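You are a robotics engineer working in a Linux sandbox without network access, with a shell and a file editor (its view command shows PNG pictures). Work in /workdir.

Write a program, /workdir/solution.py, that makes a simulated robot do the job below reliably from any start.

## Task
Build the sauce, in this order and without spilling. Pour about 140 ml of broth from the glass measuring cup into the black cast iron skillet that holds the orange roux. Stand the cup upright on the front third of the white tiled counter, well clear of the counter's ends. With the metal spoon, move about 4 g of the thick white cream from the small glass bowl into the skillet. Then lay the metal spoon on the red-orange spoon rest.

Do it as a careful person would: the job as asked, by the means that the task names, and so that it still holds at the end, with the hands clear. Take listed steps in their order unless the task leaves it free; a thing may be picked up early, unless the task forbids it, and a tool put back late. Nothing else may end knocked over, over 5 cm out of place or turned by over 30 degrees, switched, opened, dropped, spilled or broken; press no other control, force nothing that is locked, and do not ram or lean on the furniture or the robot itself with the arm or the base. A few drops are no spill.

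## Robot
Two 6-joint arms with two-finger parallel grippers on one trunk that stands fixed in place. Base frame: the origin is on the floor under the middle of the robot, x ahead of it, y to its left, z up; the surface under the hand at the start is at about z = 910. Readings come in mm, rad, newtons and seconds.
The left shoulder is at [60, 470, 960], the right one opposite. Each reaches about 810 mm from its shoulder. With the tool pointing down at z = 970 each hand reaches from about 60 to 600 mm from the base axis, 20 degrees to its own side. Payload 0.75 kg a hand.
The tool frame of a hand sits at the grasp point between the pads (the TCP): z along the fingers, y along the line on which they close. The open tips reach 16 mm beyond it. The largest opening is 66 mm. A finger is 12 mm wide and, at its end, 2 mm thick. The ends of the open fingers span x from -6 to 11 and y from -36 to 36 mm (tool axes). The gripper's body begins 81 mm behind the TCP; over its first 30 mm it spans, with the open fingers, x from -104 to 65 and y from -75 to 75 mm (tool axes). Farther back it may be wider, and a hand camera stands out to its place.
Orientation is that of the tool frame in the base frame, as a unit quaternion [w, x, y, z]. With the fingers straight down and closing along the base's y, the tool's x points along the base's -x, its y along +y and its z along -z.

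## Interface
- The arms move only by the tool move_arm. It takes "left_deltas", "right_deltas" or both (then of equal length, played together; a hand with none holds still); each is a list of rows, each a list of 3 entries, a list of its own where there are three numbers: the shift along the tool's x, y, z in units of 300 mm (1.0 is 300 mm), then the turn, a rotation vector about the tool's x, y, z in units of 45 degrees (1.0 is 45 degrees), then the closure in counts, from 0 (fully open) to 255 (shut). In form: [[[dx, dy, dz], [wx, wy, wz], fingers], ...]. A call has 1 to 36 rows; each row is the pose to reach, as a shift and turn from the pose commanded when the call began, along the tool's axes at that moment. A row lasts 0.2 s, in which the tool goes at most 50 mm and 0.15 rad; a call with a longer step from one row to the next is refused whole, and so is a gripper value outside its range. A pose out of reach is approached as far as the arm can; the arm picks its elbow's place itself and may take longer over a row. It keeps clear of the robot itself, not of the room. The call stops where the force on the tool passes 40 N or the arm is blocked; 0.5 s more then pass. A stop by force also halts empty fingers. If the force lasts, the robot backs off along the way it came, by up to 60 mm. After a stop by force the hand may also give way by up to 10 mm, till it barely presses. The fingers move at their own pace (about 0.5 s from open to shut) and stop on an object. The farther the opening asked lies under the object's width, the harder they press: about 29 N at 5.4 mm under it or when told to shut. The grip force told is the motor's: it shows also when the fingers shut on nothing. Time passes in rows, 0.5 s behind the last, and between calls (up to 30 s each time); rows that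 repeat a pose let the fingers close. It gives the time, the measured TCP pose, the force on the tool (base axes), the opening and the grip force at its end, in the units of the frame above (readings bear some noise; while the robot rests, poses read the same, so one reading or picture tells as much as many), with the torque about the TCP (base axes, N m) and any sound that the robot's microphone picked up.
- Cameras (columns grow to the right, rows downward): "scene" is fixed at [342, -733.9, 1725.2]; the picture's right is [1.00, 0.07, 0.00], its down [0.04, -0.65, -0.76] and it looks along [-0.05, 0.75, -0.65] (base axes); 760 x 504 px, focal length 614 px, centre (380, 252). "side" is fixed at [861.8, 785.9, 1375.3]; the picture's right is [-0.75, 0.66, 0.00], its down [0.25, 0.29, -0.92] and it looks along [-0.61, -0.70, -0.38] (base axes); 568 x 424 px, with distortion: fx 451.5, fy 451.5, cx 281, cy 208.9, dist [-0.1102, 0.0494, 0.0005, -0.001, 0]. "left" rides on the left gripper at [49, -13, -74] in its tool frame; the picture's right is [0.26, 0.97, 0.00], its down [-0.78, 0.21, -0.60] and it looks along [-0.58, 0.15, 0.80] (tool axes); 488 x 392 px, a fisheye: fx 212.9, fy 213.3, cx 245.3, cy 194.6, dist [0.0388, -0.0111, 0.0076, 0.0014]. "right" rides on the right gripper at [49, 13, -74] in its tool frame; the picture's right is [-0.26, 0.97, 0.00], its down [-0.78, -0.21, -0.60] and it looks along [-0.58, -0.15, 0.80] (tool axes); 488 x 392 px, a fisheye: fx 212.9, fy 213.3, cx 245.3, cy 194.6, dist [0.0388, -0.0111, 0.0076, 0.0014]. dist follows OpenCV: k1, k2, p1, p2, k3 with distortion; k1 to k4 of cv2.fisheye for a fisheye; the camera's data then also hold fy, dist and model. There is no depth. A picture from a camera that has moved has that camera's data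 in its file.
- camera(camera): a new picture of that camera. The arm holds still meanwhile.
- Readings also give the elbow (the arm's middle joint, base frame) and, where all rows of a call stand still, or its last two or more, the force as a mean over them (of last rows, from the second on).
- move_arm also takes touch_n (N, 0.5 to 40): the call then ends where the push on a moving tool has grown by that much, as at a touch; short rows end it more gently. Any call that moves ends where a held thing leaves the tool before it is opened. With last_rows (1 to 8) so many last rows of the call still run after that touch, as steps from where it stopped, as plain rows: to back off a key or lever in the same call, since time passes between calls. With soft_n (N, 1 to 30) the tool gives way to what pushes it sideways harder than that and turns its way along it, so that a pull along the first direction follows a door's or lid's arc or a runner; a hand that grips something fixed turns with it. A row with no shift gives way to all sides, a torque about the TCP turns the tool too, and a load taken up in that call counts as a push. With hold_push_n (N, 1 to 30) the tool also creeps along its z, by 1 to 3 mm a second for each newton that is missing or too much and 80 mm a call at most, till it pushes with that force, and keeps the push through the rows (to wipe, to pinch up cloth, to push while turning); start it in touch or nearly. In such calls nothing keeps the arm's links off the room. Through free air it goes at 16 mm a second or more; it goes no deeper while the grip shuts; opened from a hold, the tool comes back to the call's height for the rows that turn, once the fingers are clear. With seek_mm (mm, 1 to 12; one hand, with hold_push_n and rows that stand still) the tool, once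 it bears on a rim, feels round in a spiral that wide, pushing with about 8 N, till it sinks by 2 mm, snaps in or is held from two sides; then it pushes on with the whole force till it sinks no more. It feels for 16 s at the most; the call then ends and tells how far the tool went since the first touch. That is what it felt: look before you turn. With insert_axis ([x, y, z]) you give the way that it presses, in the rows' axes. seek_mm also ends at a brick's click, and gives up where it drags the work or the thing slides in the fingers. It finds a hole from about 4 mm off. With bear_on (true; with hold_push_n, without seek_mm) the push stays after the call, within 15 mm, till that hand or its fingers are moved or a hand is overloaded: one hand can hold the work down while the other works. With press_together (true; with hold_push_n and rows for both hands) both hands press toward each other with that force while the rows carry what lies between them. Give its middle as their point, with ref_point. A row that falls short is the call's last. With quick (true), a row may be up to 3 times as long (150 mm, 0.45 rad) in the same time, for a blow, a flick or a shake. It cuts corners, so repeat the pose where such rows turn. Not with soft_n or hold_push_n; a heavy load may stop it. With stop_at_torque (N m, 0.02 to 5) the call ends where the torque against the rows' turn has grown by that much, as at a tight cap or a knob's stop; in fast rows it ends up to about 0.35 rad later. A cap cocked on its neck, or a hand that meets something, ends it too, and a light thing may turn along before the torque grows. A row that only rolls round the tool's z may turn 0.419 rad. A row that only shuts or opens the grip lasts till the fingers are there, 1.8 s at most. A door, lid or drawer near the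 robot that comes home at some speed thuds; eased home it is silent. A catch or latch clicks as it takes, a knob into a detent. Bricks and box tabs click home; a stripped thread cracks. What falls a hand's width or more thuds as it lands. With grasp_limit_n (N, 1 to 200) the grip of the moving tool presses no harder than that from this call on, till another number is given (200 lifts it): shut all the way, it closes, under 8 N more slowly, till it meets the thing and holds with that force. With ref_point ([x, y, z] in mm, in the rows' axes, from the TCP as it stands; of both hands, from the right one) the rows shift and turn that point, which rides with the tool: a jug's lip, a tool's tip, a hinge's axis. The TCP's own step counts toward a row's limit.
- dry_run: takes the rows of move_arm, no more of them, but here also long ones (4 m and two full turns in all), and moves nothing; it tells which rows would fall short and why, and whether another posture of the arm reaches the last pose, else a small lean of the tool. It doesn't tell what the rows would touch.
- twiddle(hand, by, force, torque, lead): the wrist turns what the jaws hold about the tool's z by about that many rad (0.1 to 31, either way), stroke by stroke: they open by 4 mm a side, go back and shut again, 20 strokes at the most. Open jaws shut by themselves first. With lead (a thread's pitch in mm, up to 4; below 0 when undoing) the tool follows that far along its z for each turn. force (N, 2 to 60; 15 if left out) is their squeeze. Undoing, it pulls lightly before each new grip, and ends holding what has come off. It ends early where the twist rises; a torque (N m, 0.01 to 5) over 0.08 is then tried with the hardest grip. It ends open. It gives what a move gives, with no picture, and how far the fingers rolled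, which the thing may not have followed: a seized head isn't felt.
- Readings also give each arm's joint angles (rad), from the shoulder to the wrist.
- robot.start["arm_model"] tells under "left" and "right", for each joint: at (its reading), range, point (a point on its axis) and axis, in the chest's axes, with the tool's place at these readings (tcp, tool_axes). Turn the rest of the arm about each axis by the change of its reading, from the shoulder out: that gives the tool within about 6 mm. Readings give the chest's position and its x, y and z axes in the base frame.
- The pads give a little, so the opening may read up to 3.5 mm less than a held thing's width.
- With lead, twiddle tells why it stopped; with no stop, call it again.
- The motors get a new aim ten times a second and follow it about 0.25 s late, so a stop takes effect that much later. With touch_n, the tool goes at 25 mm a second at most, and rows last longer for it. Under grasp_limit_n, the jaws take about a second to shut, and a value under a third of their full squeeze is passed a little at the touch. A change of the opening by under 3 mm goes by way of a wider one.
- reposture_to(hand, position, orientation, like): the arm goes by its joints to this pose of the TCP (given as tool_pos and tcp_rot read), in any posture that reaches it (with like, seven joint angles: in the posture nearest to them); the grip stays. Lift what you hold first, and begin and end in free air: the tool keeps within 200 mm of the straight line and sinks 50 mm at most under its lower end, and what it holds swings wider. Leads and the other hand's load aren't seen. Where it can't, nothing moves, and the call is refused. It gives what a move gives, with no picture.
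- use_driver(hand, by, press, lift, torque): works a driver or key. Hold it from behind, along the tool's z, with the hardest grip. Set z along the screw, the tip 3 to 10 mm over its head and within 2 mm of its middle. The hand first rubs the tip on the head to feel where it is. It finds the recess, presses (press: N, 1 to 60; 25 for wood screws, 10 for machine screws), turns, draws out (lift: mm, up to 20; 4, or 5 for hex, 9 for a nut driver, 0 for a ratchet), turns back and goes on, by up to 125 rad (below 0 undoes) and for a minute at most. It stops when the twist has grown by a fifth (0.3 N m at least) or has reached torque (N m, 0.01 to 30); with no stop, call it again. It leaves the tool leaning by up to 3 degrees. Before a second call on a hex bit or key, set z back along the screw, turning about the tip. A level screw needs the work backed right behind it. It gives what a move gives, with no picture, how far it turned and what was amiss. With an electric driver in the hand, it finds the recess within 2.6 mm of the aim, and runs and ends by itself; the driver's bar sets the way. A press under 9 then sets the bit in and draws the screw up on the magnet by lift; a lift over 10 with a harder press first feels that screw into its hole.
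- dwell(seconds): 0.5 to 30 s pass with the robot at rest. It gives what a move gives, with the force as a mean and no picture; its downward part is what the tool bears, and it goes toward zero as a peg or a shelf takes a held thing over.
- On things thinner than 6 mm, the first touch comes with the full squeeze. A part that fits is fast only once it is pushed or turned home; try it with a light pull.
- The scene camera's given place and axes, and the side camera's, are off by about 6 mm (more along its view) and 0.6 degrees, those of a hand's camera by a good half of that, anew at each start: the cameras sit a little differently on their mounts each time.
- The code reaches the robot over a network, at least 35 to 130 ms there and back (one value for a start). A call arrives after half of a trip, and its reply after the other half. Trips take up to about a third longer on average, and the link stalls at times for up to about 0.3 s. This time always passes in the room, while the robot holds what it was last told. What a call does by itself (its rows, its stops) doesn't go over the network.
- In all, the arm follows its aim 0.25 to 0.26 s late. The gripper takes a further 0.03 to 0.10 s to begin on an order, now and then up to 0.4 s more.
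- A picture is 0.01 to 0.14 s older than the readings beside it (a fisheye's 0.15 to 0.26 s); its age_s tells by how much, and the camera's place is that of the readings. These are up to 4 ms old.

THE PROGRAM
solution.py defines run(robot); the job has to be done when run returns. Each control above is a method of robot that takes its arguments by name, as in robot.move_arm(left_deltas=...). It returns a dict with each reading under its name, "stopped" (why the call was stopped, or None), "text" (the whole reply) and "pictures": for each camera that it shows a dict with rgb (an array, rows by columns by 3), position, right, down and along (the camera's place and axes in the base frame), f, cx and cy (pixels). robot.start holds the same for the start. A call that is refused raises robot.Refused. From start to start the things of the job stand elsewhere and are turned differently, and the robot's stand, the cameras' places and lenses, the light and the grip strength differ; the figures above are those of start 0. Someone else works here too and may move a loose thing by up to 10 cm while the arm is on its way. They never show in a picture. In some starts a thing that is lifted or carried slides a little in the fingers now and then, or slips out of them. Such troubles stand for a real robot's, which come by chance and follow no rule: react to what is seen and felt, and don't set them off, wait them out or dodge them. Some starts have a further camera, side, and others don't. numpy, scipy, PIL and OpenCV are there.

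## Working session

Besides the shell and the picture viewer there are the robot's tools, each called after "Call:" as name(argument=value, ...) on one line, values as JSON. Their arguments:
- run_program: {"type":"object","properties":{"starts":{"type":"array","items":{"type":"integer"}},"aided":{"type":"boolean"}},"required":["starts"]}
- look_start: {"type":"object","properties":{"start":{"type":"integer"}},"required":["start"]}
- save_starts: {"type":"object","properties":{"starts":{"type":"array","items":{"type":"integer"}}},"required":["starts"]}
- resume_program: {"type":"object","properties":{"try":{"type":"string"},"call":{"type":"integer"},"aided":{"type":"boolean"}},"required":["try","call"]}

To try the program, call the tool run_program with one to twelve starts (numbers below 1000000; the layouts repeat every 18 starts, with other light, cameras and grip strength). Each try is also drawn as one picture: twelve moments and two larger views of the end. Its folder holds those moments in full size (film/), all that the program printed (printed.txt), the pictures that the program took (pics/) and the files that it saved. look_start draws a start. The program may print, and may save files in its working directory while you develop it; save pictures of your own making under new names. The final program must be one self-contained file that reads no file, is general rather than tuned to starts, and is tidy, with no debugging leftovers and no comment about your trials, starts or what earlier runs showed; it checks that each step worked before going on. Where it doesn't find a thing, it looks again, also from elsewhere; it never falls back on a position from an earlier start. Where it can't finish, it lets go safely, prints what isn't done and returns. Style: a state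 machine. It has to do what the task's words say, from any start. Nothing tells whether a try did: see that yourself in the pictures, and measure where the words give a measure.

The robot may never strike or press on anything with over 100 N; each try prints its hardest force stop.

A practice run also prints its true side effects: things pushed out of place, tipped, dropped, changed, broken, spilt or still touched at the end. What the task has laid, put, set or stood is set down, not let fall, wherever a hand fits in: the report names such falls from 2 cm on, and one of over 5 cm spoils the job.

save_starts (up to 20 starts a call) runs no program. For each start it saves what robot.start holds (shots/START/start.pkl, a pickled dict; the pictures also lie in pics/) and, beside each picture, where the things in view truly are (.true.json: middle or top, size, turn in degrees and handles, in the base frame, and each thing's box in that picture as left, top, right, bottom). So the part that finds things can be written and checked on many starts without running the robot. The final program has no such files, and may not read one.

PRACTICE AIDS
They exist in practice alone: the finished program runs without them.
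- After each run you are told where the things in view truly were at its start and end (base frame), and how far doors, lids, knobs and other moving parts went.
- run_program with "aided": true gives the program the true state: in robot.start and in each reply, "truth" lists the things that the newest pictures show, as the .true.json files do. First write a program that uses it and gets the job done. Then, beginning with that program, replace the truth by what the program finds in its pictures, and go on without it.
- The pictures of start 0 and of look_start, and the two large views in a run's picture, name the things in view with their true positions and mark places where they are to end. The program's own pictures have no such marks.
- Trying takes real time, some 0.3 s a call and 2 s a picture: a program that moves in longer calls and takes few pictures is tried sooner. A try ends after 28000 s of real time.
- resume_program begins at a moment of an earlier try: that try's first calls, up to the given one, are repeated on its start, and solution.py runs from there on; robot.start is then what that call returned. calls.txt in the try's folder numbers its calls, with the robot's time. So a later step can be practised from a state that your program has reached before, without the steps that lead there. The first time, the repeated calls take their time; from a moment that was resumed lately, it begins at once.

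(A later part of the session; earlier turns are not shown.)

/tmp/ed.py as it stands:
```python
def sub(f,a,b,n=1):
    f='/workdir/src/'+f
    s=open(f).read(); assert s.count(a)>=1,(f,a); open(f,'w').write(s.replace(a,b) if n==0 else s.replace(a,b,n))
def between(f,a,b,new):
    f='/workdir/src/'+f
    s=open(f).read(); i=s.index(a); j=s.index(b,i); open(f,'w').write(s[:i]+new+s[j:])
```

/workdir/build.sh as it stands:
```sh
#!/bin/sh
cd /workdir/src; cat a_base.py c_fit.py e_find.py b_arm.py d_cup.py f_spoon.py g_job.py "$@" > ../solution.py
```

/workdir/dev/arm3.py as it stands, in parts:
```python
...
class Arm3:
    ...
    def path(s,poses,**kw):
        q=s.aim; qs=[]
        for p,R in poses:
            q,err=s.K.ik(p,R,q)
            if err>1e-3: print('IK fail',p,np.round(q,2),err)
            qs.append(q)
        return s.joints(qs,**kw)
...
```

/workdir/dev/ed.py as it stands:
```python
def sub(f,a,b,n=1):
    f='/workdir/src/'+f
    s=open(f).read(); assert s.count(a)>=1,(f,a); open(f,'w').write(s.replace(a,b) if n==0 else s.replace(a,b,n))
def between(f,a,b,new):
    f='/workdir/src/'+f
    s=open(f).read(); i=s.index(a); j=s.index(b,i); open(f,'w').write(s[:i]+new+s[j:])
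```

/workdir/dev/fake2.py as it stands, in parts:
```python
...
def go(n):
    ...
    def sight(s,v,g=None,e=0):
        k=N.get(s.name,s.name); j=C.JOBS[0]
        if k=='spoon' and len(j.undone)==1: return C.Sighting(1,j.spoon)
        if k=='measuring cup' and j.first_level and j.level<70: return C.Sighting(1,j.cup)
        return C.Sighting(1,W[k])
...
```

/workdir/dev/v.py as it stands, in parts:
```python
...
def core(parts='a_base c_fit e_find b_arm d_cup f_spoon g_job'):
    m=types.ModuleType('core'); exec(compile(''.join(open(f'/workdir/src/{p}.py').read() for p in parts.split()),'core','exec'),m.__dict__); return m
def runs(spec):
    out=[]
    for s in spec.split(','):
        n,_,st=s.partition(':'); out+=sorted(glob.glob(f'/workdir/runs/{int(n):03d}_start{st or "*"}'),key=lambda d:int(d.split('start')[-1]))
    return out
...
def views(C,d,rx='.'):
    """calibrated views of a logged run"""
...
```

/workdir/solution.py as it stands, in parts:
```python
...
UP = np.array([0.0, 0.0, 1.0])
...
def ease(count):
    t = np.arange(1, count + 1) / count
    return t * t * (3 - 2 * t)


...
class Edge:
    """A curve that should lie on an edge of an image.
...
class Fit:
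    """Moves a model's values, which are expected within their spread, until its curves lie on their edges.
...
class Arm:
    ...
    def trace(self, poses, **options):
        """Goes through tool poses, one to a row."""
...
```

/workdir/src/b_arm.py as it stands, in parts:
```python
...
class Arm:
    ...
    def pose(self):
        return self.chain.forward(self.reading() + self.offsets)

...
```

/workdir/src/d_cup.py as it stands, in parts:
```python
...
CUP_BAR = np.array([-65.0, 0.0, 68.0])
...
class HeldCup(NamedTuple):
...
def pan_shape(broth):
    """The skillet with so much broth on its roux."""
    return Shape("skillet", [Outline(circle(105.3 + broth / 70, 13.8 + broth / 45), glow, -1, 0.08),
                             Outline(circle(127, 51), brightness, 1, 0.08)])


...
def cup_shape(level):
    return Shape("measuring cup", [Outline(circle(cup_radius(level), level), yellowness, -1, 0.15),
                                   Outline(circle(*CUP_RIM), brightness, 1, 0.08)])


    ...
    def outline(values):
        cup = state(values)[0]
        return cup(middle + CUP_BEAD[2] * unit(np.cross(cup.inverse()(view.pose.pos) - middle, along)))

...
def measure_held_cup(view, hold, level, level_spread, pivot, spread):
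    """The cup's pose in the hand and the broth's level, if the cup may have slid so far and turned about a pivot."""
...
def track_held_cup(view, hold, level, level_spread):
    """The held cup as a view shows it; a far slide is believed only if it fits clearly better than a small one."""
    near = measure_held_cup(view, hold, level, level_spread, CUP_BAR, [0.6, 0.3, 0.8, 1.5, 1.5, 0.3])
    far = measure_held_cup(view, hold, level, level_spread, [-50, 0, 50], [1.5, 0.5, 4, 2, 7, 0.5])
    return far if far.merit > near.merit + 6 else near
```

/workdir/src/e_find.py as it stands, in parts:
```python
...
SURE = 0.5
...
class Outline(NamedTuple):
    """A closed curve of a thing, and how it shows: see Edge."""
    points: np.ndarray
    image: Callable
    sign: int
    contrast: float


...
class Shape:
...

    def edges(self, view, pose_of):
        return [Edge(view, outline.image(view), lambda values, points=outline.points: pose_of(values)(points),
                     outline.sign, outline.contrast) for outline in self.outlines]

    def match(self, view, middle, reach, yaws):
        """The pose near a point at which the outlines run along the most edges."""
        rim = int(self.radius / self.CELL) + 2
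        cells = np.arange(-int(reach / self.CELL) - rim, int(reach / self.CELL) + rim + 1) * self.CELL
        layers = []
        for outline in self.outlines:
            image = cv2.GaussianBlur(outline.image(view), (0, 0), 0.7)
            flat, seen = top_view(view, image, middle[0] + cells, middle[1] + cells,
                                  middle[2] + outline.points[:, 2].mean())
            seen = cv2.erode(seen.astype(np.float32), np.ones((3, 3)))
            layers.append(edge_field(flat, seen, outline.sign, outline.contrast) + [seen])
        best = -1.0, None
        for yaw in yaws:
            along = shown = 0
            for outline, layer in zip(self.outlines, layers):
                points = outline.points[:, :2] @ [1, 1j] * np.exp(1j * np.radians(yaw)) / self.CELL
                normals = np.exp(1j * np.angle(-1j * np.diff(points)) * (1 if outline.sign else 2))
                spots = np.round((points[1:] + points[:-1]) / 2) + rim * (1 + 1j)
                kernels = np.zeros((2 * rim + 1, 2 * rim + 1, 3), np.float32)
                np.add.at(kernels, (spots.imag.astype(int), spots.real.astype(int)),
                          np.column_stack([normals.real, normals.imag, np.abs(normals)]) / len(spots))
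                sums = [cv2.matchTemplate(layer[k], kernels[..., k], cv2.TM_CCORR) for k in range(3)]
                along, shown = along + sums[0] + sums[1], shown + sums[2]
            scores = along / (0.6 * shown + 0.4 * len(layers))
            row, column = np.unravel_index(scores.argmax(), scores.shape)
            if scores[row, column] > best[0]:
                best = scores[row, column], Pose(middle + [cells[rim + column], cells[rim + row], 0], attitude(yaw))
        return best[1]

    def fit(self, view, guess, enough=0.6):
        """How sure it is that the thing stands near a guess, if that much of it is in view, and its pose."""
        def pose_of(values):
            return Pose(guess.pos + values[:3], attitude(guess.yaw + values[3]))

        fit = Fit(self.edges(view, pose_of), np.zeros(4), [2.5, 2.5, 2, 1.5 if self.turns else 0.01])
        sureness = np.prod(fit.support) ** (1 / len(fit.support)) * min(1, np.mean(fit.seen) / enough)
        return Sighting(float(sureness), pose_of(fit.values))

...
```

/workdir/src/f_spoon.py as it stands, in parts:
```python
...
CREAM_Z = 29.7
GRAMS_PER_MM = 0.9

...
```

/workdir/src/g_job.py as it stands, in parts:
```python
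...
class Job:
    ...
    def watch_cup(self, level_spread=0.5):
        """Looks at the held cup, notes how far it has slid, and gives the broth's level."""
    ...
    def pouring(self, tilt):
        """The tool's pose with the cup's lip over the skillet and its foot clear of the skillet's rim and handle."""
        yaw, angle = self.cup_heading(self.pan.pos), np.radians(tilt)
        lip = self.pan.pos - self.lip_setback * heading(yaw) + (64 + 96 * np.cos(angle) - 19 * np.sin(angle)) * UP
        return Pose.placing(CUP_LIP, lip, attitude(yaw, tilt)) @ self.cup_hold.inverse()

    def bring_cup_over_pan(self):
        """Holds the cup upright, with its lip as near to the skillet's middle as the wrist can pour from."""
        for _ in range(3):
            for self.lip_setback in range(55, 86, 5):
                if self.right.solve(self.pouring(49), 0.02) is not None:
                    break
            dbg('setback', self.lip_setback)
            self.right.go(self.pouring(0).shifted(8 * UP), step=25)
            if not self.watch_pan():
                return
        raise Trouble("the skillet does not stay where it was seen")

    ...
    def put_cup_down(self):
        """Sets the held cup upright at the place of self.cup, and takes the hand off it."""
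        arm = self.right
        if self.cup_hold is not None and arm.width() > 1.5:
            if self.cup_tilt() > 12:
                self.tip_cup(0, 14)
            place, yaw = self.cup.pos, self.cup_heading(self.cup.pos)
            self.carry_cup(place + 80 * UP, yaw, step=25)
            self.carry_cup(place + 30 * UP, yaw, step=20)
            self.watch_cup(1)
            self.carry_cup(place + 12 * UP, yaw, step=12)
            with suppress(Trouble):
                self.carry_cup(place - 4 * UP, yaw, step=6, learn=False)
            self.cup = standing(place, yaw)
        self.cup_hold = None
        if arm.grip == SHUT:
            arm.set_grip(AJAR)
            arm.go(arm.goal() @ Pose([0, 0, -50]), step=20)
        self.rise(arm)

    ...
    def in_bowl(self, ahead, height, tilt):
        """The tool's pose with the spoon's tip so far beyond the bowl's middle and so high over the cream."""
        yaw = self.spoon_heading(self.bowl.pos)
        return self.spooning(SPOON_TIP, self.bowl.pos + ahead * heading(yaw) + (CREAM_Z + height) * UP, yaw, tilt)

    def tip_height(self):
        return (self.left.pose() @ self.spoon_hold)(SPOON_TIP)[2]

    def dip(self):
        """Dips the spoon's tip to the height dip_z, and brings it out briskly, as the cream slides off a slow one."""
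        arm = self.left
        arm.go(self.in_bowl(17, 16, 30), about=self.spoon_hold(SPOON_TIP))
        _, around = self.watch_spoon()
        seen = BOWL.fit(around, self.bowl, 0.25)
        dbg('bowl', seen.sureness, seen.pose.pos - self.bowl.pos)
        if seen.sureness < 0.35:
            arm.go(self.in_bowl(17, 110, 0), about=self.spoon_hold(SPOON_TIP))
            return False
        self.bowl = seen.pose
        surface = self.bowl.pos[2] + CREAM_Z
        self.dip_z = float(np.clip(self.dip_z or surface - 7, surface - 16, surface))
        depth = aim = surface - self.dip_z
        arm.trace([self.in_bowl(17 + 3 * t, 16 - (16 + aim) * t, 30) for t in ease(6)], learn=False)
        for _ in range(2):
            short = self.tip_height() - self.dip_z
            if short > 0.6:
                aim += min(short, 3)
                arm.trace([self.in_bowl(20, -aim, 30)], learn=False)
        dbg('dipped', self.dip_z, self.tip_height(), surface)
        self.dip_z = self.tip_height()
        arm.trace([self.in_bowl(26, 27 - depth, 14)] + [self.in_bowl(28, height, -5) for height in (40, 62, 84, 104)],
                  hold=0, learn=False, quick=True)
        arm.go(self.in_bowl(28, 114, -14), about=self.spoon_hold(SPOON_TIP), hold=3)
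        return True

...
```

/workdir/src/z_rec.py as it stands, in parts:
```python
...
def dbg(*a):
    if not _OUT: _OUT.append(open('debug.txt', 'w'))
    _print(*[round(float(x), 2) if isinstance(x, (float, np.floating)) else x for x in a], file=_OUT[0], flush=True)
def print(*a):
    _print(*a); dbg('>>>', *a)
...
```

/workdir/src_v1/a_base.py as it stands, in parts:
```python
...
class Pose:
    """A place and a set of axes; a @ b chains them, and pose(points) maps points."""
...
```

```bash
cd /workdir; python - <<'E'
import sys; sys.path.insert(0,'dev')
from ed import *
sub('e_find.py','''    """A closed curve of a thing, and how it shows: see Edge."""
    points: np.ndarray
    image: Callable
    sign: int
    contrast: float
''','''    """A closed curve of a thing, how it shows (see Edge), and by how much its height may be off."""
    points: np.ndarray
    image: Callable
    sign: int
    contrast: float
    slack: float = 0.0
''')
between('e_find.py','    def edges(self, view, pose_of):','    def match(','')
between('e_find.py','        fit = Fit(self.edges(view, pose_of)','        sureness =','''        def edge(outline):
            def curve(values):
                return pose_of(values)(outline.points + values[4] * outline.slack * UP)

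            return Edge(view, outline.image(view), curve, outline.sign, outline.contrast)

        fit = Fit([edge(each) for each in self.outlines], np.zeros(5), [2.5, 2.5, 2, 1.5 if self.turns else 0.01, 1])
''')
sub('d_cup.py','glow, -1, 0.08),','glow, -1, 0.08, 1.0),')
sub('d_cup.py','yellowness, -1, 0.15),','yellowness, -1, 0.15, 4.0),')
between('d_cup.py','    near = measure_held_cup(view, hold, level, level_spread, CUP_BAR','\n\n# ----' if False else '    far = measure','''    near = measure_held_cup(view, hold, level, level_spread, CUP_BAR, [0.5, 0.3, 0.6, 1.2, 0.7, 0.3])
''')
sub('d_cup.py','far if far.merit > near.merit + 6 else near','far if far.merit > near.merit + 6 and far.support > SURE else near')
sub('g_job.py','for self.lip_setback in range(55, 86, 5):','for self.lip_setback in range(20, 86, 5):')
sub('g_job.py','self.pouring(49), 0.02','self.pouring(50), 0.02')
sub('g_job.py','            self.watch_cup(1)\n','            self.level = self.watch_cup(2)\n')
between('g_job.py','        self.dip_z = float(np.clip(self.dip_z or surface - 7','        arm.go(self.in_bowl(28, 114, -14), about','''        self.dip_z = float(np.clip(self.dip_z or surface - 8.5, surface - 15, surface - 2))
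        depth = surface - self.dip_z
        arm.trace([self.in_bowl(17 + 3 * t, 16 - (16 + depth + 3) * t, 30) for t in ease(5)], learn=False)
        arm.trace([self.in_bowl(20, -depth - 3 + 4 * t, 30) for t in ease(4)], hold=3, learn=False)
        dbg('dipped', self.dip_z, self.tip_height(), surface)
        self.dip_z = self.tip_height()
        arm.trace([self.in_bowl(22, 45 - depth, 22), self.in_bowl(26, 55, 3), self.in_bowl(28, 70, -8)],
                  hold=1, learn=False, quick=True)
''')
sub('f_spoon.py','GRAMS_PER_MM = 0.9','GRAMS_PER_MM = 1.5')
E
./build.sh z_rec.py; sed -n '/def dip/,/def carry_spoon/p' solution.py; cd dev; time python fake2.py 2>&1 | tail -40
```

```text
    def dip(self):
        """Dips the spoon's tip to the height dip_z, and brings it out briskly, as the cream slides off a slow one."""
        arm = self.left
        arm.go(self.in_bowl(17, 16, 30), about=self.spoon_hold(SPOON_TIP))
        _, around = self.watch_spoon()
        seen = BOWL.fit(around, self.bowl, 0.25)
        dbg('bowl', seen.sureness, seen.pose.pos - self.bowl.pos)
        if seen.sureness < 0.35:
            arm.go(self.in_bowl(17, 110, 0), about=self.spoon_hold(SPOON_TIP))
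            return False
        self.bowl = seen.pose
        surface = self.bowl.pos[2] + CREAM_Z
        self.dip_z = float(np.clip(self.dip_z or surface - 8.5, surface - 15, surface - 2))
        depth = surface - self.dip_z
        arm.trace([self.in_bowl(17 + 3 * t, 16 - (16 + depth + 3) * t, 30) for t in ease(5)], learn=False)
        arm.trace([self.in_bowl(20, -depth - 3 + 4 * t, 30) for t in ease(4)], hold=3, learn=False)
        dbg('dipped', self.dip_z, self.tip_height(), surface)
        self.dip_z = self.tip_height()
        arm.trace([self.in_bowl(22, 45 - depth, 22), self.in_bowl(26, 55, 3), self.in_bowl(28, 70, -8)],
                  hold=1, learn=False, quick=True)
        arm.go(self.in_bowl(28, 114, -14), about=self.spoon_hold(SPOON_TIP), hold=3)
        return True

    def scoop(self):
        """Dips the spoon, each time deeper or less deep, until it bears the cream that is missing."""
        wanted, dipped = CREAM_G - self.cream, False
        self.move_left(self.in_bowl(28, 114, -14))
        for attempt in range(8):
            view, around = self.watch_spoon()
            self.load = cream_on_spoon(view, self.spoon_hold)
            dbg('load', self.load)
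            if dipped and abs(self.load - wanted) < 0.5 + 0.08 * attempt:
                return self.drop_cream
            if dipped:
                self.dip_z += float(np.clip((self.load - wanted) / GRAMS_PER_MM, -3.5, 3.5))
            before, self.bowl = self.bowl, self.find(BOWL, [around], self.bowl, 0.4)
            if apart(before.pos, self.bowl.pos) > 20:
                self.left.go(self.in_bowl(28, 114, -14))
            dipped = self.dip()
        raise Trouble("the spoon does not take up the right amount of cream")

    def carry_spoon(self, place, tilt, roll=0.0, **options):
138 ml of broth are poured, and the cup stands upright.
4.0 g of cream are in the skillet.
The sauce is built.
8 setback 20 time 157.6 calls 108 pics 38 min q4 0.86 0.79 max 2.49 2.33
138 ml of broth are poured, and the cup stands upright.
4.0 g of cream are in the skillet.
The sauce is built.
9 setback 65 time 159.6 calls 108 pics 38 min q4 0.86 0.77 max 2.28 2.21
138 ml of broth are poured, and the cup stands upright.
4.0 g of cream are in the skillet.
The sauce is built.
10 setback 20 time 151.4 calls 107 pics 38 min q4 0.85 0.86 max 1.97 2.3
138 ml of broth are poured, and the cup stands upright.
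4.0 g of cream are in the skillet.
The sauce is built.
11 setback 65 time 165.2 calls 109 pics 38 min q4 0.86 0.78 max 2.42 2.21
138 ml of broth are poured, and the cup stands upright.
4.0 g of cream are in the skillet.
The sauce is built.
12 setback 85 time 156.8 calls 109 pics 38 min q4 0.86 0.72 max 2.27 2.1
138 ml of broth are poured, and the cup stands upright.
4.0 g of cream are in the skillet.
The sauce is built.
13 setback 45 time 157.0 calls 108 pics 38 min q4 0.85 0.75 max 2.29 2.21
138 ml of broth are poured, and the cup stands upright.
4.0 g of cream are in the skillet.
The sauce is built.
14 setback 45 time 159.0 calls 109 pics 38 min q4 0.85 0.75 max 2.29 2.21
138 ml of broth are poured, and the cup stands upright.
4.0 g of cream are in the skillet.
The sauce is built.
15 setback 20 time 148.6 calls 105 pics 38 min q4 0.85 0.79 max 2.24 2.33
138 ml of broth are poured, and the cup stands upright.
4.0 g of cream are in the skillet.
The sauce is built.
16 setback 20 time 149.0 calls 103 pics 38 min q4 0.79 0.86 max 2.18 2.43
138 ml of broth are poured, and the cup stands upright.
4.0 g of cream are in the skillet.
The sauce is built.
17 setback 20 time 150.6 calls 105 pics 38 min q4 0.85 0.86 max 2.5 2.5
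real	0m33.569s
user	0m33.183s
sys	0m0.369s
```

```bash
cd /workdir; python - <<'E'
import sys; sys.path.insert(0,'dev')
from ed import *
sub('g_job.py','self.pouring(50), 0.02','self.pouring(51), 0.02')
sub('g_job.py','(16 + depth + 3) * t','(20 + depth) * t')
sub('g_job.py','-depth - 3 + 4 * t','4 * t - 4 - depth')
E
./build.sh z_rec.py; cat > dev/t31.py <<'E'
from v import *
C=core()
for d in runs(sys.argv[1]):
    for v in views(C,d,'r:check_cup')[:3]:
        j=v.e['job']; g=C.Pose(*j['cup'])
        print(v.name,round(j['level'],1),[ (round(s.sureness,2),s.pose.pos.round(0)) for s in (C.cup_shape(j['level']+dl).sight(v,g) for dl in (-6,0,6,12))])
E
cd dev; python t31.py 31:9,31:5
```

```text
9/14 check_cup 70.0 [(0.91, array([ 369., -145.,  916.])), (0.91, array([ 369., -145.,  916.])), (0.9, array([ 369., -145.,  916.])), (0.9, array([ 369., -145.,  916.]))]
9/24 check_cup 38.6 [(0.85, array([ 334., -142.,  919.])), (0.85, array([ 334., -142.,  919.])), (0.75, array([ 334., -142.,  917.])), (0.77, array([ 334., -142.,  917.]))]
9/45 check_cup 38.6 [(0.83, array([ 333., -141.,  919.])), (0.84, array([ 333., -141.,  919.])), (0.84, array([ 333., -141.,  919.])), (0.84, array([ 333., -141.,  918.]))]
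5/14 check_cup 70.0 [(0.92, array([ 380., -299.,  911.])), (0.92, array([ 380., -299.,  910.])), (0.92, array([ 380., -299.,  910.])), (0.92, array([ 380., -299.,  910.]))]
5/25 check_cup 45.9 [(0.85, array([ 352., -293.,  914.])), (0.84, array([ 352., -293.,  914.])), (0.83, array([ 352., -293.,  913.])), (0.8, array([ 352., -293.,  913.]))]
```

Call:
run_program(starts=[6,10,11,13,14,15,17,18,20,22,25,27], aided=true)

```text
start 6: the program ran to its end; ended at 209 s after 125 calls; force stops 0; side effects: none; picture: runs/035_start6/film.png
truly, at the start (base frame, mm): measuring cup middle [370.0, -260.0, 959.0], turned -135.0 degrees; cast iron skillet middle [315.0, -85.0, 935.0], turned -135.0 degrees; front counter top [350.0, -170.0, 910.0], turned -90.0 degrees; spoon middle [395.0, 320.0, 919.0], turned -15.0 degrees; prep bowl middle [380.0, 160.0, 932.0], turned -90.0 degrees; spoon rest middle [360.0, 435.0, 917.0], turned -90.0 degrees; roasted chilli middle [546.0, -491.0, 938.0], turned -52.0 degrees; roasted chilli middle [543.0, -596.0, 938.0], turned 50.0 degrees; roasted chilli middle [616.0, -511.0, 939.0], turned -110.0 degrees; roasted chilli middle [609.0, -625.0, 938.0], turned 125.0 degrees; wooden board middle [615.0, -615.0, 919.0], turned -89.0 degrees; shrimp piece middle [670.0, 245.0, 936.0], turned 179.0 degrees; sausage half slice middle [656.0, 312.0, 935.0], turned -178.0 degrees; shrimp piece middle [674.0, 192.0, 935.0], turned -102.0 degrees; roasted chilli middle [684.0, -489.0, 936.0], turned -78.0 degrees; shrimp piece middle [678.0, 228.0, 935.0], turned 176.0 degrees
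truly, at the end (base frame, mm): measuring cup middle [345.0, -258.0, 959.0], turned -130.0 degrees; cast iron skillet middle [315.0, -85.0, 935.0], turned -135.0 degrees; front counter top [350.0, -170.0, 910.0], turned -90.0 degrees; spoon middle [357.0, 437.0, 923.0], turned 0.0 degrees; prep bowl middle [380.0, 160.0, 932.0], turned -90.0 degrees; spoon rest middle [360.0, 435.0, 917.0], turned -90.0 degrees; roasted chilli middle [546.0, -491.0, 938.0], turned -52.0 degrees; roasted chilli middle [543.0, -596.0, 938.0], turned 50.0 degrees; roasted chilli middle [616.0, -511.0, 939.0], turned -110.0 degrees; roasted chilli middle [609.0, -625.0, 938.0], turned 125.0 degrees; sausage slice middle [645.0, 377.0, 935.0], turned -23.0 degrees; wooden board middle [615.0, -615.0, 919.0], turned -89.0 degrees
truly, parts that move: top drawer slides from 0 (shut) to 475 (open) mm: 0 at the start, 0 to 0 on the way, 0 at the end; stove oven dial turns from 0 (shut) to 260 (open) degrees: 0 at the start, 0 to 0 on the way, 0 at the end; cooker dial turns from 0 (shut) to 120 (open) degrees: 0 at the start, 0 to 0 on the way, 0 at the end
150 ml of broth are poured, and the cup stands upright.
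3.9 g of cream are in the skillet.
The sauce is built.
wall 1564 began 19:53:10

start 10: the program ran to its end; ended at 378 s after 224 calls; force stops 0; side effects: dessert spoon was dropped, not set down; picture: runs/035_start10/film.png
truly, at the start (base frame, mm): measuring cup middle [420.0, -260.0, 959.0], turned -135.0 degrees; cast iron skillet middle [365.0, -85.0, 935.0], turned -135.0 degrees; front counter top [400.0, -170.0, 910.0], turned -90.0 degrees; spoon middle [370.0, 313.0, 919.0], turned 169.0 degrees; prep bowl middle [430.0, 160.0, 932.0], turned -90.0 degrees; spoon rest middle [398.0, 423.0, 917.0], turned 87.0 degrees; roasted chilli middle [596.0, -491.0, 938.0], turned -52.0 degrees; roasted chilli middle [593.0, -596.0, 938.0], turned 50.0 degrees; roasted chilli middle [666.0, -511.0, 939.0], turned -110.0 degrees; roasted chilli middle [659.0, -625.0, 938.0], turned 125.0 degrees
truly, at the end (base frame, mm): measuring cup middle [388.0, -257.0, 959.0], turned -134.0 degrees; cast iron skillet middle [365.0, -85.0, 935.0], turned -135.0 degrees; front counter top [400.0, -170.0, 910.0], turned -90.0 degrees; spoon middle [411.0, 422.0, 926.0], turned 175.0 degrees; prep bowl middle [430.0, 160.0, 932.0], turned -90.0 degrees; spoon rest middle [406.0, 423.0, 917.0], turned 86.0 degrees; roasted chilli middle [596.0, -491.0, 938.0], turned -52.0 degrees; roasted chilli middle [593.0, -596.0, 938.0], turned 50.0 degrees; stove oven dial middle [312.0, 735.0, 833.0], turned to 0.0 degrees (shut 0.0, open 260.0); roasted chilli middle [666.0, -511.0, 939.0], turned -110.0 degrees
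truly, parts that move: top drawer slides from 0 (shut) to 475 (open) mm: 0 at the start, 0 to 0 on the way, 0 at the end; stove oven dial turns from 0 (shut) to 260 (open) degrees: 0 at the start, 0 to 0 on the way, 0 at the end; cooker dial turns from 0 (shut) to 120 (open) degrees: 0 at the start, 0 to 0 on the way, 0 at the end
149 ml of broth are poured, and the cup stands upright.
scoop: the bowl of cream is not seen
while letting go: it is out of the left arm's reach
while letting go: it is out of the left arm's reach
while letting go: it is out of the left arm's reach
survey: the spoon is not seen
survey: the spoon is not seen
take_spoon: it is out of the left arm's reach
while letting go: it is out of the left arm's reach
while letting go: it is out of the left arm's reach
while letting go: it is out of the left arm's reach
4.8 g of cream are in the skillet.
The sauce is built.
wall 2019 began 19:53:45

start 11: the program ran to its end; ended at 385 s after 274 calls; force stops 0; side effects: broth cup tipped; spilled 109 ml or g; something was spilt; picture: runs/035_start11/film.png
truly, at the start (base frame, mm): measuring cup middle [370.0, -160.0, 959.0], turned -135.0 degrees; cast iron skillet middle [315.0, 15.0, 935.0], turned -135.0 degrees; front counter top [350.0, -70.0, 910.0], turned -90.0 degrees; spoon middle [404.0, 408.0, 919.0], turned 155.0 degrees; prep bowl middle [380.0, 260.0, 932.0], turned -90.0 degrees; spoon rest middle [360.0, 535.0, 917.0], turned -90.0 degrees; roasted chilli middle [543.0, -496.0, 938.0], turned 50.0 degrees; roasted chilli middle [546.0, -391.0, 938.0], turned -52.0 degrees; roasted chilli middle [609.0, -525.0, 938.0], turned 125.0 degrees; roasted chilli middle [616.0, -411.0, 939.0], turned -110.0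 degrees; wooden board middle [615.0, -515.0, 919.0], turned -89.0 degrees; roasted chilli middle [678.0, -512.0, 937.0], turned 68.0 degrees
truly, at the end (base frame, mm): measuring cup middle [281.0, -108.0, 964.0], turned 146.0 degrees; cast iron skillet middle [315.0, 15.0, 935.0], turned -135.0 degrees; front counter top [350.0, -70.0, 910.0], turned -90.0 degrees; spoon middle [404.0, 408.0, 919.0], turned 155.0 degrees; prep bowl middle [380.0, 260.0, 932.0], turned -90.0 degrees; spoon rest middle [360.0, 535.0, 917.0], turned -90.0 degrees; roasted chilli middle [546.0, -391.0, 938.0], turned -52.0 degrees; roasted chilli middle [543.0, -496.0, 938.0], turned 50.0 degrees; roasted chilli middle [616.0, -411.0, 939.0], turned -110.0 degrees; cooker dial middle [668.0, -174.0, 977.0], turned to 0.0 degrees (shut 0.0, open 120.0); roasted chilli middle [609.0, -525.0, 938.0], turned 125.0 degrees; roasted chilli middle [684.0, -389.0, 936.0], turned -78.0 degrees; wooden board middle [615.0, -515.0, 919.0], turned -89.0 degrees; roasted chilli middle [678.0, -512.0, 937.0], turned 68.0 degrees; top drawer middle [455.0, 480.0, 780.0], slid to 0.0 (shut 0.0, open 475.0); sausage slice middle [645.0, 477.0, 935.0], turned -23.0 degrees
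truly, parts that move: top drawer slides from 0 (shut) to 475 (open) mm: 0 at the start, 0 to 0 on the way, 0 at the end; cooker dial turns from 0 (shut) to 120 (open) degrees: 0 at the start, 0 to 0 on the way, 0 at the end
pour: the right arm was stopped (stopped in row 11 (right hand): the held thing left the tool; the commanded pose is now the measured one)
survey: the measuring cup is not seen
survey: the skillet is not seen
survey: the measuring cup is not seen
find_cup: looking again on the right has not helped
survey: the measuring cup is not seen
survey: the skillet is not seen
survey: the measuring cup is not seen
find_cup: looking again on the right has not helped
survey: the measuring cup is not seen
survey: the skillet is not seen
survey: the measuring cup is not seen
find_cup: looking again on the right has not helped
survey: the measuring cup is not seen
survey: the skillet is not seen
survey: the measuring cup is not seen
find_cup: looking again on the right has not helped
Not done: the broth is not poured; the cup is not stood at the front of the counter; the cream is not in the skillet; the spoon is not on its rest.
wall 2148 began 19:52:40

start 13: the program ran to its end; ended at 243 s after 151 calls; force stops 0; side effects: none; picture: runs/035_start13/film.png
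truly, at the start (base frame, mm): measuring cup middle [420.0, -210.0, 959.0], turned -135.0 degrees; cast iron skillet middle [365.0, -35.0, 935.0], turned -135.0 degrees; front counter top [400.0, -120.0, 910.0], turned -90.0 degrees; spoon middle [425.0, 351.0, 919.0], turned 147.0 degrees; prep bowl middle [430.0, 210.0, 932.0], turned -90.0 degrees; spoon rest middle [410.0, 485.0, 917.0], turned -90.0 degrees; roasted chilli middle [596.0, -441.0, 938.0], turned -52.0 degrees; roasted chilli middle [593.0, -546.0, 938.0], turned 50.0 degrees; roasted chilli middle [666.0, -461.0, 939.0], turned -110.0 degrees; roasted chilli middle [659.0, -575.0, 938.0], turned 125.0 degrees; wooden board middle [665.0, -565.0, 919.0], turned -89.0 degrees
truly, at the end (base frame, mm): measuring cup middle [394.0, -207.0, 959.0], turned -129.0 degrees; cast iron skillet middle [365.0, -35.0, 935.0], turned -135.0 degrees; front counter top [400.0, -120.0, 910.0], turned -90.0 degrees; spoon middle [406.0, 486.0, 923.0], turned -3.0 degrees; prep bowl middle [430.0, 210.0, 932.0], turned -90.0 degrees; spoon rest middle [410.0, 485.0, 917.0], turned -90.0 degrees; roasted chilli middle [596.0, -441.0, 938.0], turned -52.0 degrees; roasted chilli middle [593.0, -546.0, 938.0], turned 50.0 degrees
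truly, parts that move: top drawer slides from 0 (shut) to 475 (open) mm: 0 at the start, 0 to 0 on the way, 0 at the end; cooker dial turns from 0 (shut) to 120 (open) degrees: 0 at the start, 0 to 0 on the way, 0 at the end; stove oven dial turns from 0 (shut) to 260 (open) degrees: 0 at the start, 0 to 0 on the way, 0 at the end
139 ml of broth are poured, and the cup stands upright.
3.5 g of cream are in the skillet.
The sauce is built.
wall 1752 began 19:52:10

start 14: the program ran to its end; ended at 274 s after 168 calls; force stops 0; side effects: dessert spoon was dropped, not set down; picture: runs/035_start14/film.png
truly, at the start (base frame, mm): measuring cup middle [420.0, -210.0, 959.0], turned -135.0 degrees; cast iron skillet middle [365.0, -35.0, 935.0], turned -135.0 degrees; front counter top [400.0, -120.0, 910.0], turned -90.0 degrees; spoon middle [443.0, 355.0, 919.0], turned -23.0 degrees; prep bowl middle [430.0, 210.0, 932.0], turned -90.0 degrees; spoon rest middle [410.0, 485.0, 917.0], turned -90.0 degrees; roasted chilli middle [596.0, -441.0, 938.0], turned -52.0 degrees; roasted chilli middle [593.0, -546.0, 938.0], turned 50.0 degrees; roasted chilli middle [666.0, -461.0, 939.0], turned -110.0 degrees; roasted chilli middle [659.0, -575.0, 938.0], turned 125.0 degrees; wooden board middle [665.0, -565.0, 919.0], turned -89.0 degrees
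truly, at the end (base frame, mm): measuring cup middle [389.0, -208.0, 959.0], turned -127.0 degrees; cast iron skillet middle [365.0, -35.0, 935.0], turned -135.0 degrees; front counter top [400.0, -120.0, 910.0], turned -90.0 degrees; spoon middle [404.0, 489.0, 926.0], turned -2.0 degrees; prep bowl middle [430.0, 210.0, 932.0], turned -90.0 degrees; spoon rest middle [409.0, 487.0, 917.0], turned -91.0 degrees; roasted chilli middle [596.0, -441.0, 938.0], turned -52.0 degrees; roasted chilli middle [593.0, -546.0, 938.0], turned 50.0 degrees; roasted chilli middle [666.0, -461.0, 939.0], turned -110.0 degrees
truly, parts that move: top drawer slides from 0 (shut) to 475 (open) mm: 0 at the start, 0 to 0 on the way, 0 at the end; cooker dial turns from 0 (shut) to 120 (open) degrees: 0 at the start, 0 to 0 on the way, 0 at the end; stove oven dial turns from 0 (shut) to 260 (open) degrees: 0 at the start, 0 to 0 on the way, 0 at the end
137 ml of broth are poured, and the cup stands upright.
4.1 g of cream are in the skillet.
lay_spoon: the left arm was stopped (stopped in row 3 (left hand): the held thing left the tool; the commanded pose is now the measured one)
The sauce is built.
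wall 1749 began 19:52:41

start 15: the program ran to its end; ended at 230 s after 141 calls; force stops 0; side effects: none; picture: runs/035_start15/film.png
truly, at the start (base frame, mm): measuring cup middle [370.0, -210.0, 959.0], turned -135.0 degrees; cast iron skillet middle [315.0, -35.0, 935.0], turned -135.0 degrees; front counter top [350.0, -120.0, 910.0], turned -90.0 degrees; spoon middle [375.0, 319.0, 919.0], turned 6.0 degrees; prep bowl middle [380.0, 210.0, 932.0], turned -90.0 degrees; spoon rest middle [378.0, 474.0, 917.0], turned 90.0 degrees; roasted chilli middle [546.0, -441.0, 938.0], turned -52.0 degrees; roasted chilli middle [543.0, -546.0, 938.0], turned 50.0 degrees; roasted chilli middle [616.0, -461.0, 939.0], turned -110.0 degrees; roasted chilli middle [609.0, -575.0, 938.0], turned 125.0 degrees; wooden board middle [615.0, -565.0, 919.0], turned -89.0 degrees; sausage half slice middle [656.0, 362.0, 935.0], turned -178.0 degrees; shrimp piece middle [670.0, 295.0, 936.0], turned 179.0 degrees; sausage slice middle [645.0, 427.0, 935.0], turned -23.0 degrees; shrimp piece middle [674.0, 242.0, 935.0], turned -102.0 degrees; top drawer middle [455.0, 430.0, 780.0], slid to 0.0 (shut 0.0, open 475.0)
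truly, at the end (base frame, mm): measuring cup middle [341.0, -210.0, 959.0], turned -124.0 degrees; cast iron skillet middle [315.0, -35.0, 935.0], turned -135.0 degrees; front counter top [350.0, -120.0, 910.0], turned -90.0 degrees; spoon middle [381.0, 475.0, 923.0], turned 180.0 degrees; prep bowl middle [380.0, 210.0, 932.0], turned -90.0 degrees; spoon rest middle [378.0, 474.0, 917.0], turned 90.0 degrees; roasted chilli middle [546.0, -441.0, 938.0], turned -52.0 degrees; roasted chilli middle [543.0, -546.0, 938.0], turned 50.0 degrees; roasted chilli middle [616.0, -461.0, 939.0], turned -110.0 degrees; roasted chilli middle [609.0, -575.0, 938.0], turned 125.0 degrees; top drawer middle [455.0, 430.0, 780.0], slid to 0.0 (shut 0.0, open 475.0); wooden board middle [615.0, -565.0, 919.0], turned -89.0 degrees; sausage slice middle [645.0, 427.0, 935.0], turned -23.0 degrees
truly, parts that move: top drawer slides from 0 (shut) to 475 (open) mm: 0 at the start, 0 to 0 on the way, 0 at the end; cooker dial turns from 0 (shut) to 120 (open) degrees: 0 at the start, 0 to 0 on the way, 0 at the end; second drawer slides from 0 (shut) to 475 (open) mm: 0 at the start, 0 to 0 on the way, 0 at the end
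140 ml of broth are poured, and the cup stands upright.
4.0 g of cream are in the skillet.
The sauce is built.
wall 1667 began 19:53:44

start 17: the program ran to its end; ended at 187 s after 113 calls; force stops 0; side effects: none; picture: runs/035_start17/film.png
truly, at the start (base frame, mm): measuring cup middle [370.0, -310.0, 959.0], turned -135.0 degrees; cast iron skillet middle [315.0, -135.0, 935.0], turned -135.0 degrees; front counter top [350.0, -220.0, 910.0], turned -90.0 degrees; spoon middle [314.0, 255.0, 919.0], turned -176.0 degrees; prep bowl middle [380.0, 110.0, 932.0], turned -90.0 degrees; spoon rest middle [315.0, 360.0, 917.0], turned -99.0 degrees; sausage half slice middle [656.0, 262.0, 935.0], turned -178.0 degrees; shrimp piece middle [670.0, 195.0, 936.0], turned 179.0 degrees; sausage slice middle [645.0, 327.0, 935.0], turned -23.0 degrees; top drawer middle [455.0, 330.0, 780.0], slid to 0.0 (shut 0.0, open 475.0); shrimp piece middle [674.0, 142.0, 935.0], turned -102.0 degrees; shrimp piece middle [678.0, 178.0, 935.0], turned 176.0 degrees; sausage half slice middle [661.0, 306.0, 934.0], turned 100.0 degrees; shrimp piece middle [686.0, 143.0, 945.0], turned -121.0 degrees; shrimp piece middle [683.0, 161.0, 936.0], turned 176.0 degrees; shrimp piece middle [684.0, 211.0, 936.0], turned 179.0 degrees
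truly, at the end (base frame, mm): measuring cup middle [338.0, -306.0, 959.0], turned -136.0 degrees; cast iron skillet middle [315.0, -135.0, 935.0], turned -135.0 degrees; front counter top [350.0, -220.0, 910.0], turned -90.0 degrees; spoon middle [312.0, 361.0, 923.0], turned -9.0 degrees; prep bowl middle [380.0, 110.0, 932.0], turned -90.0 degrees; spoon rest middle [315.0, 360.0, 917.0], turned -99.0 degrees; roasted chilli middle [546.0, -541.0, 938.0], turned -52.0 degrees; roasted chilli middle [543.0, -646.0, 938.0], turned 50.0 degrees; burner grate middle [430.0, 765.0, 909.0], turned -90.0 degrees; roasted chilli middle [616.0, -561.0, 939.0], turned -110.0 degrees
truly, parts that move: top drawer slides from 0 (shut) to 475 (open) mm: 0 at the start, 0 to 0 on the way, 0 at the end; stove oven dial turns from 0 (shut) to 260 (open) degrees: 0 at the start, 0 to 0 on the way, 0 at the end; cooker dial turns from 0 (shut) to 120 (open) degrees: 0 at the start, 0 to 0 on the way, 0 at the end
155 ml of broth are poured, and the cup stands upright.
4.2 g of cream are in the skillet.
The sauce is built.
wall 1455 began 19:53:02

start 18: the program ran to its end; ended at 189 s after 115 calls; force stops 0; side effects: none; picture: runs/035_start18/film.png
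truly, at the start (base frame, mm): measuring cup middle [370.0, -210.0, 959.0], turned -135.0 degrees; cast iron skillet middle [315.0, -35.0, 935.0], turned -135.0 degrees; front counter top [350.0, -120.0, 910.0], turned -90.0 degrees; spoon middle [343.0, 369.0, 919.0], turned 171.0 degrees; prep bowl middle [380.0, 210.0, 932.0], turned -90.0 degrees; spoon rest middle [360.0, 485.0, 917.0], turned -90.0 degrees; roasted chilli middle [546.0, -441.0, 938.0], turned -52.0 degrees; roasted chilli middle [543.0, -546.0, 938.0], turned 50.0 degrees; roasted chilli middle [616.0, -461.0, 939.0], turned -110.0 degrees; roasted chilli middle [609.0, -575.0, 938.0], turned 125.0 degrees; wooden board middle [615.0, -565.0, 919.0], turned -89.0 degrees; roasted chilli middle [684.0, -439.0, 936.0], turned -78.0 degrees; roasted chilli middle [678.0, -562.0, 937.0], turned 68.0 degrees
truly, at the end (base frame, mm): measuring cup middle [345.0, -211.0, 959.0], turned -123.0 degrees; cast iron skillet middle [315.0, -35.0, 935.0], turned -135.0 degrees; front counter top [350.0, -120.0, 910.0], turned -90.0 degrees; spoon middle [357.0, 485.0, 926.0], turned -1.0 degrees; prep bowl middle [380.0, 210.0, 932.0], turned -90.0 degrees; spoon rest middle [360.0, 485.0, 917.0], turned -90.0 degrees; roasted chilli middle [546.0, -441.0, 938.0], turned -52.0 degrees; roasted chilli middle [543.0, -546.0, 938.0], turned 50.0 degrees; roasted chilli middle [616.0, -461.0, 939.0], turned -110.0 degrees; roasted chilli middle [609.0, -575.0, 938.0], turned 125.0 degrees; wooden board middle [615.0, -565.0, 919.0], turned -89.0 degrees; sausage slice middle [645.0, 427.0, 935.0], turned -23.0 degrees
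truly, parts that move: top drawer slides from 0 (shut) to 475 (open) mm: 0 at the start, 0 to 0 on the way, 0 at the end; cooker dial turns from 0 (shut) to 120 (open) degrees: 0 at the start, 0 to 0 on the way, 0 at the end; stove oven dial turns from 0 (shut) to 260 (open) degrees: 0 at the start, 0 to 0 on the way, 0 at the end
147 ml of broth are poured, and the cup stands upright.
3.6 g of cream are in the skillet.
The sauce is built.
wall 1392 began 19:51:07

start 20: the program ran to its end; ended at 283 s after 201 calls; force stops 0; side effects: broth cup tipped; spilled 294 ml or g; something was spilt; picture: runs/035_start20/film.png
truly, at the start (base frame, mm): measuring cup middle [370.0, -160.0, 959.0], turned -135.0 degrees; cast iron skillet middle [315.0, 15.0, 935.0], turned -135.0 degrees; front counter top [350.0, -70.0, 910.0], turned -90.0 degrees; spoon middle [340.0, 390.0, 919.0], turned -90.0 degrees; prep bowl middle [380.0, 260.0, 932.0], turned -90.0 degrees; spoon rest middle [423.0, 471.0, 917.0], turned -1.0 degrees; roasted chilli middle [543.0, -496.0, 938.0], turned 50.0 degrees; roasted chilli middle [546.0, -391.0, 938.0], turned -52.0 degrees; roasted chilli middle [609.0, -525.0, 938.0], turned 125.0 degrees; roasted chilli middle [616.0, -411.0, 939.0], turned -110.0 degrees; wooden board middle [615.0, -515.0, 919.0], turned -89.0 degrees; shrimp piece middle [674.0, 292.0, 935.0], turned -102.0 degrees; shrimp piece middle [670.0, 345.0, 936.0], turned 179.0 degrees; roasted chilli middle [678.0, -512.0, 937.0], turned 68.0 degrees; shrimp piece middle [681.0, 269.0, 936.0], turned -61.0 degrees; shrimp piece middle [678.0, 328.0, 935.0], turned 176.0 degrees
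truly, at the end (base frame, mm): measuring cup middle [322.0, -272.0, 945.0], turned -66.0 degrees; cast iron skillet middle [315.0, 15.0, 935.0], turned -135.0 degrees; front counter top [350.0, -70.0, 910.0], turned -90.0 degrees; spoon middle [340.0, 390.0, 919.0], turned -90.0 degrees; prep bowl middle [380.0, 260.0, 932.0], turned -90.0 degrees; spoon rest middle [423.0, 471.0, 917.0], turned -1.0 degrees; roasted chilli middle [546.0, -391.0, 938.0], turned -52.0 degrees; roasted chilli middle [543.0, -496.0, 938.0], turned 50.0 degrees; roasted chilli middle [616.0, -411.0, 939.0], turned -110.0 degrees; cooker dial middle [668.0, -174.0, 977.0], turned to 0.0 degrees (shut 0.0, open 120.0); roasted chilli middle [609.0, -525.0, 938.0], turned 125.0 degrees; roasted chilli middle [684.0, -389.0, 936.0], turned -78.0 degrees; wooden board middle [615.0, -515.0, 919.0], turned -89.0 degrees; roasted chilli middle [678.0, -512.0, 937.0], turned 68.0 degrees; top drawer middle [455.0, 480.0, 780.0], slid to 0.0 (shut 0.0, open 475.0); sausage slice middle [645.0, 477.0, 935.0], turned -23.0 degrees
truly, parts that move: top drawer slides from 0 (shut) to 475 (open) mm: 0 at the start, 0 to 0 on the way, 0 at the end; cooker dial turns from 0 (shut) to 120 (open) degrees: 0 at the start, 0 to 0 on the way, 0 at the end
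pour: the right arm was stopped (stopped in row 10 (right hand): the held thing left the tool; the commanded pose is now the measured one)
survey: the skillet is not seen
survey: the skillet is not seen
survey: the skillet is not seen
find_cup: looking again on the right has not helped
survey: the skillet is not seen
survey: the skillet is not seen
survey: the skillet is not seen
find_cup: looking again on the right has not helped
survey: the skillet is not seen
survey: the skillet is not seen
survey: the skillet is not seen
find_cup: looking again on the right has not helped
survey: the skillet is not seen
survey: the skillet is not seen
survey: the skillet is not seen
find_cup: looking again on the right has not helped
Not done: the broth is not poured; the cup is not stood at the front of the counter; the cream is not in the skillet; the spoon is not on its rest.
wall 1733 began 19:51:43

start 22: the program ran to its end; ended at 477 s after 279 calls; force stops 0; side effects: none; picture: runs/035_start22/film.png
truly, at the start (base frame, mm): measuring cup middle [370.0, -210.0, 959.0], turned -135.0 degrees; cast iron skillet middle [315.0, -35.0, 935.0], turned -135.0 degrees; front counter top [350.0, -120.0, 910.0], turned -90.0 degrees; spoon middle [297.0, 334.0, 919.0], turned 4.0 degrees; prep bowl middle [380.0, 210.0, 932.0], turned -90.0 degrees; spoon rest middle [385.0, 520.0, 917.0], turned 137.0 degrees; roasted chilli middle [546.0, -441.0, 938.0], turned -52.0 degrees; roasted chilli middle [543.0, -546.0, 938.0], turned 50.0 degrees; roasted chilli middle [616.0, -461.0, 939.0], turned -110.0 degrees; roasted chilli middle [609.0, -575.0, 938.0], turned 125.0 degrees; wooden board middle [615.0, -565.0, 919.0], turned -89.0 degrees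; top drawer middle [455.0, 430.0, 780.0], slid to 0.0 (shut 0.0, open 475.0); roasted chilli middle [684.0, -439.0, 936.0], turned -78.0 degrees; sausage half slice middle [656.0, 362.0, 935.0], turned -178.0 degrees; roasted chilli middle [678.0, -562.0, 937.0], turned 68.0 degrees; sausage slice middle [645.0, 427.0, 935.0], turned -23.0 degrees
truly, at the end (base frame, mm): measuring cup middle [344.0, -210.0, 959.0], turned -123.0 degrees; cast iron skillet middle [315.0, -35.0, 935.0], turned -135.0 degrees; front counter top [350.0, -120.0, 910.0], turned -90.0 degrees; spoon middle [299.0, 333.0, 919.0], turned 2.0 degrees; prep bowl middle [380.0, 210.0, 932.0], turned -90.0 degrees; spoon rest middle [385.0, 520.0, 917.0], turned 137.0 degrees; top drawer middle [455.0, 430.0, 780.0], slid to 0.0 (shut 0.0, open 475.0); roasted chilli middle [546.0, -441.0, 938.0], turned -52.0 degrees; roasted chilli middle [543.0, -546.0, 938.0], turned 50.0 degrees; sausage slice middle [645.0, 427.0, 935.0], turned -23.0 degrees; sausage half slice middle [656.0, 362.0, 935.0], turned -178.0 degrees; roasted chilli middle [616.0, -461.0, 939.0], turned -110.0 degrees; sausage half slice middle [661.0, 406.0, 934.0], turned 100.0 degrees; shrimp piece middle [670.0, 295.0, 936.0], turned 179.0 degrees; roasted chilli middle [609.0, -575.0, 938.0], turned 125.0 degrees; sausage half slice middle [677.0, 354.0, 935.0], turned 178.0 degrees
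truly, parts that move: top drawer slides from 0 (shut) to 475 (open) mm: 0 at the start, 0 to 0 on the way, 0 at the end; cooker dial turns from 0 (shut) to 120 (open) degrees: 0 at the start, 0 to 0 on the way, 0 at the end; second drawer slides from 0 (shut) to 475 (open) mm: 0 at the start, 0 to 0 on the way, 0 at the end
151 ml of broth are poured, and the cup stands upright.
scoop: the bowl of cream is not seen
scoop: the bowl of cream is not seen
scoop: the bowl of cream is not seen
scoop: the bowl of cream is not seen
Not done: the cream is not in the skillet; the spoon is not on its rest.
wall 2360 began 19:51:45

start 25: the program ran to its end; ended at 215 s after 123 calls; force stops 0; side effects: none; picture: runs/035_start25/film.png
truly, at the start (base frame, mm): measuring cup middle [370.0, -210.0, 959.0], turned -135.0 degrees; cast iron skillet middle [315.0, -35.0, 935.0], turned -135.0 degrees; front counter top [350.0, -120.0, 910.0], turned -90.0 degrees; spoon middle [365.0, 367.0, 919.0], turned 167.0 degrees; prep bowl middle [380.0, 210.0, 932.0], turned -90.0 degrees; spoon rest middle [360.0, 485.0, 917.0], turned -90.0 degrees; roasted chilli middle [546.0, -441.0, 938.0], turned -52.0 degrees; roasted chilli middle [543.0, -546.0, 938.0], turned 50.0 degrees; roasted chilli middle [616.0, -461.0, 939.0], turned -110.0 degrees; roasted chilli middle [609.0, -575.0, 938.0], turned 125.0 degrees; wooden board middle [615.0, -565.0, 919.0], turned -89.0 degrees; roasted chilli middle [684.0, -439.0, 936.0], turned -78.0 degrees; roasted chilli middle [678.0, -562.0, 937.0], turned 68.0 degrees
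truly, at the end (base frame, mm): measuring cup middle [342.0, -213.0, 959.0], turned -125.0 degrees; cast iron skillet middle [315.0, -35.0, 935.0], turned -135.0 degrees; front counter top [350.0, -120.0, 910.0], turned -90.0 degrees; spoon middle [356.0, 485.0, 926.0], turned -5.0 degrees; prep bowl middle [380.0, 210.0, 932.0], turned -90.0 degrees; spoon rest middle [360.0, 485.0, 917.0], turned -90.0 degrees; roasted chilli middle [546.0, -441.0, 938.0], turned -52.0 degrees; roasted chilli middle [543.0, -546.0, 938.0], turned 50.0 degrees; roasted chilli middle [616.0, -461.0, 939.0], turned -110.0 degrees; roasted chilli middle [609.0, -575.0, 938.0], turned 125.0 degrees; top drawer middle [455.0, 430.0, 780.0], slid to 0.0 (shut 0.0, open 475.0); wooden board middle [615.0, -565.0, 919.0], turned -89.0 degrees; sausage slice middle [645.0, 427.0, 935.0], turned -23.0 degrees
truly, parts that move: top drawer slides from 0 (shut) to 475 (open) mm: 0 at the start, 0 to 0 on the way, 0 at the end; cooker dial turns from 0 (shut) to 120 (open) degrees: 0 at the start, 0 to 0 on the way, 0 at the end; second drawer slides from 0 (shut) to 475 (open) mm: 0 at the start, 0 to 0 on the way, 0 at the end; stove oven dial turns from 0 (shut) to 260 (open) degrees: 0 at the start, 0 to 0 on the way, 0 at the end
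147 ml of broth are poured, and the cup stands upright.
3.4 g of cream are in the skillet.
The sauce is built.
wall 1516 began 19:52:01

start 27: the program ran to its end; ended at 195 s after 116 calls; force stops 0; side effects: none; picture: runs/035_start27/film.png
truly, at the start (base frame, mm): measuring cup middle [370.0, -160.0, 959.0], turned -135.0 degrees; cast iron skillet middle [315.0, 15.0, 935.0], turned -135.0 degrees; front counter top [350.0, -70.0, 910.0], turned -90.0 degrees; spoon middle [319.0, 386.0, 919.0], turned -162.0 degrees; prep bowl middle [380.0, 260.0, 932.0], turned -90.0 degrees; spoon rest middle [370.0, 557.0, 917.0], turned 128.0 degrees; roasted chilli middle [543.0, -496.0, 938.0], turned 50.0 degrees; roasted chilli middle [546.0, -391.0, 938.0], turned -52.0 degrees; sausage slice middle [645.0, 477.0, 935.0], turned -23.0 degrees; roasted chilli middle [609.0, -525.0, 938.0], turned 125.0 degrees; roasted chilli middle [616.0, -411.0, 939.0], turned -110.0 degrees; sausage half slice middle [656.0, 412.0, 935.0], turned -178.0 degrees; sausage half slice middle [661.0, 456.0, 934.0], turned 100.0 degrees; wooden board middle [615.0, -515.0, 919.0], turned -89.0 degrees; sausage slice middle [672.0, 495.0, 934.0], turned 44.0 degrees; sausage slice middle [679.0, 499.0, 941.0], turned -156.0 degrees
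truly, at the end (base frame, mm): measuring cup middle [336.0, -156.0, 959.0], turned -144.0 degrees; cast iron skillet middle [315.0, 15.0, 935.0], turned -135.0 degrees; front counter top [350.0, -70.0, 910.0], turned -90.0 degrees; spoon middle [374.0, 559.0, 926.0], turned -142.0 degrees; prep bowl middle [380.0, 260.0, 932.0], turned -90.0 degrees; spoon rest middle [370.0, 557.0, 917.0], turned 128.0 degrees; roasted chilli middle [543.0, -496.0, 938.0], turned 50.0 degrees; roasted chilli middle [546.0, -391.0, 938.0], turned -52.0 degrees; roasted chilli middle [609.0, -525.0, 938.0], turned 125.0 degrees; roasted chilli middle [616.0, -411.0, 939.0], turned -110.0 degrees; wooden board middle [615.0, -515.0, 919.0], turned -89.0 degrees; sausage slice middle [645.0, 477.0, 935.0], turned -23.0 degrees
truly, parts that move: cooker dial turns from 0 (shut) to 120 (open) degrees: 0 at the start, 0 to 0 on the way, 0 at the end; top drawer slides from 0 (shut) to 475 (open) mm: 0 at the start, 0 to 0 on the way, 0 at the end
150 ml of broth are poured, and the cup stands upright.
3.8 g of cream are in the skillet.
The sauce is built.
wall 1440 began 19:51:16
```

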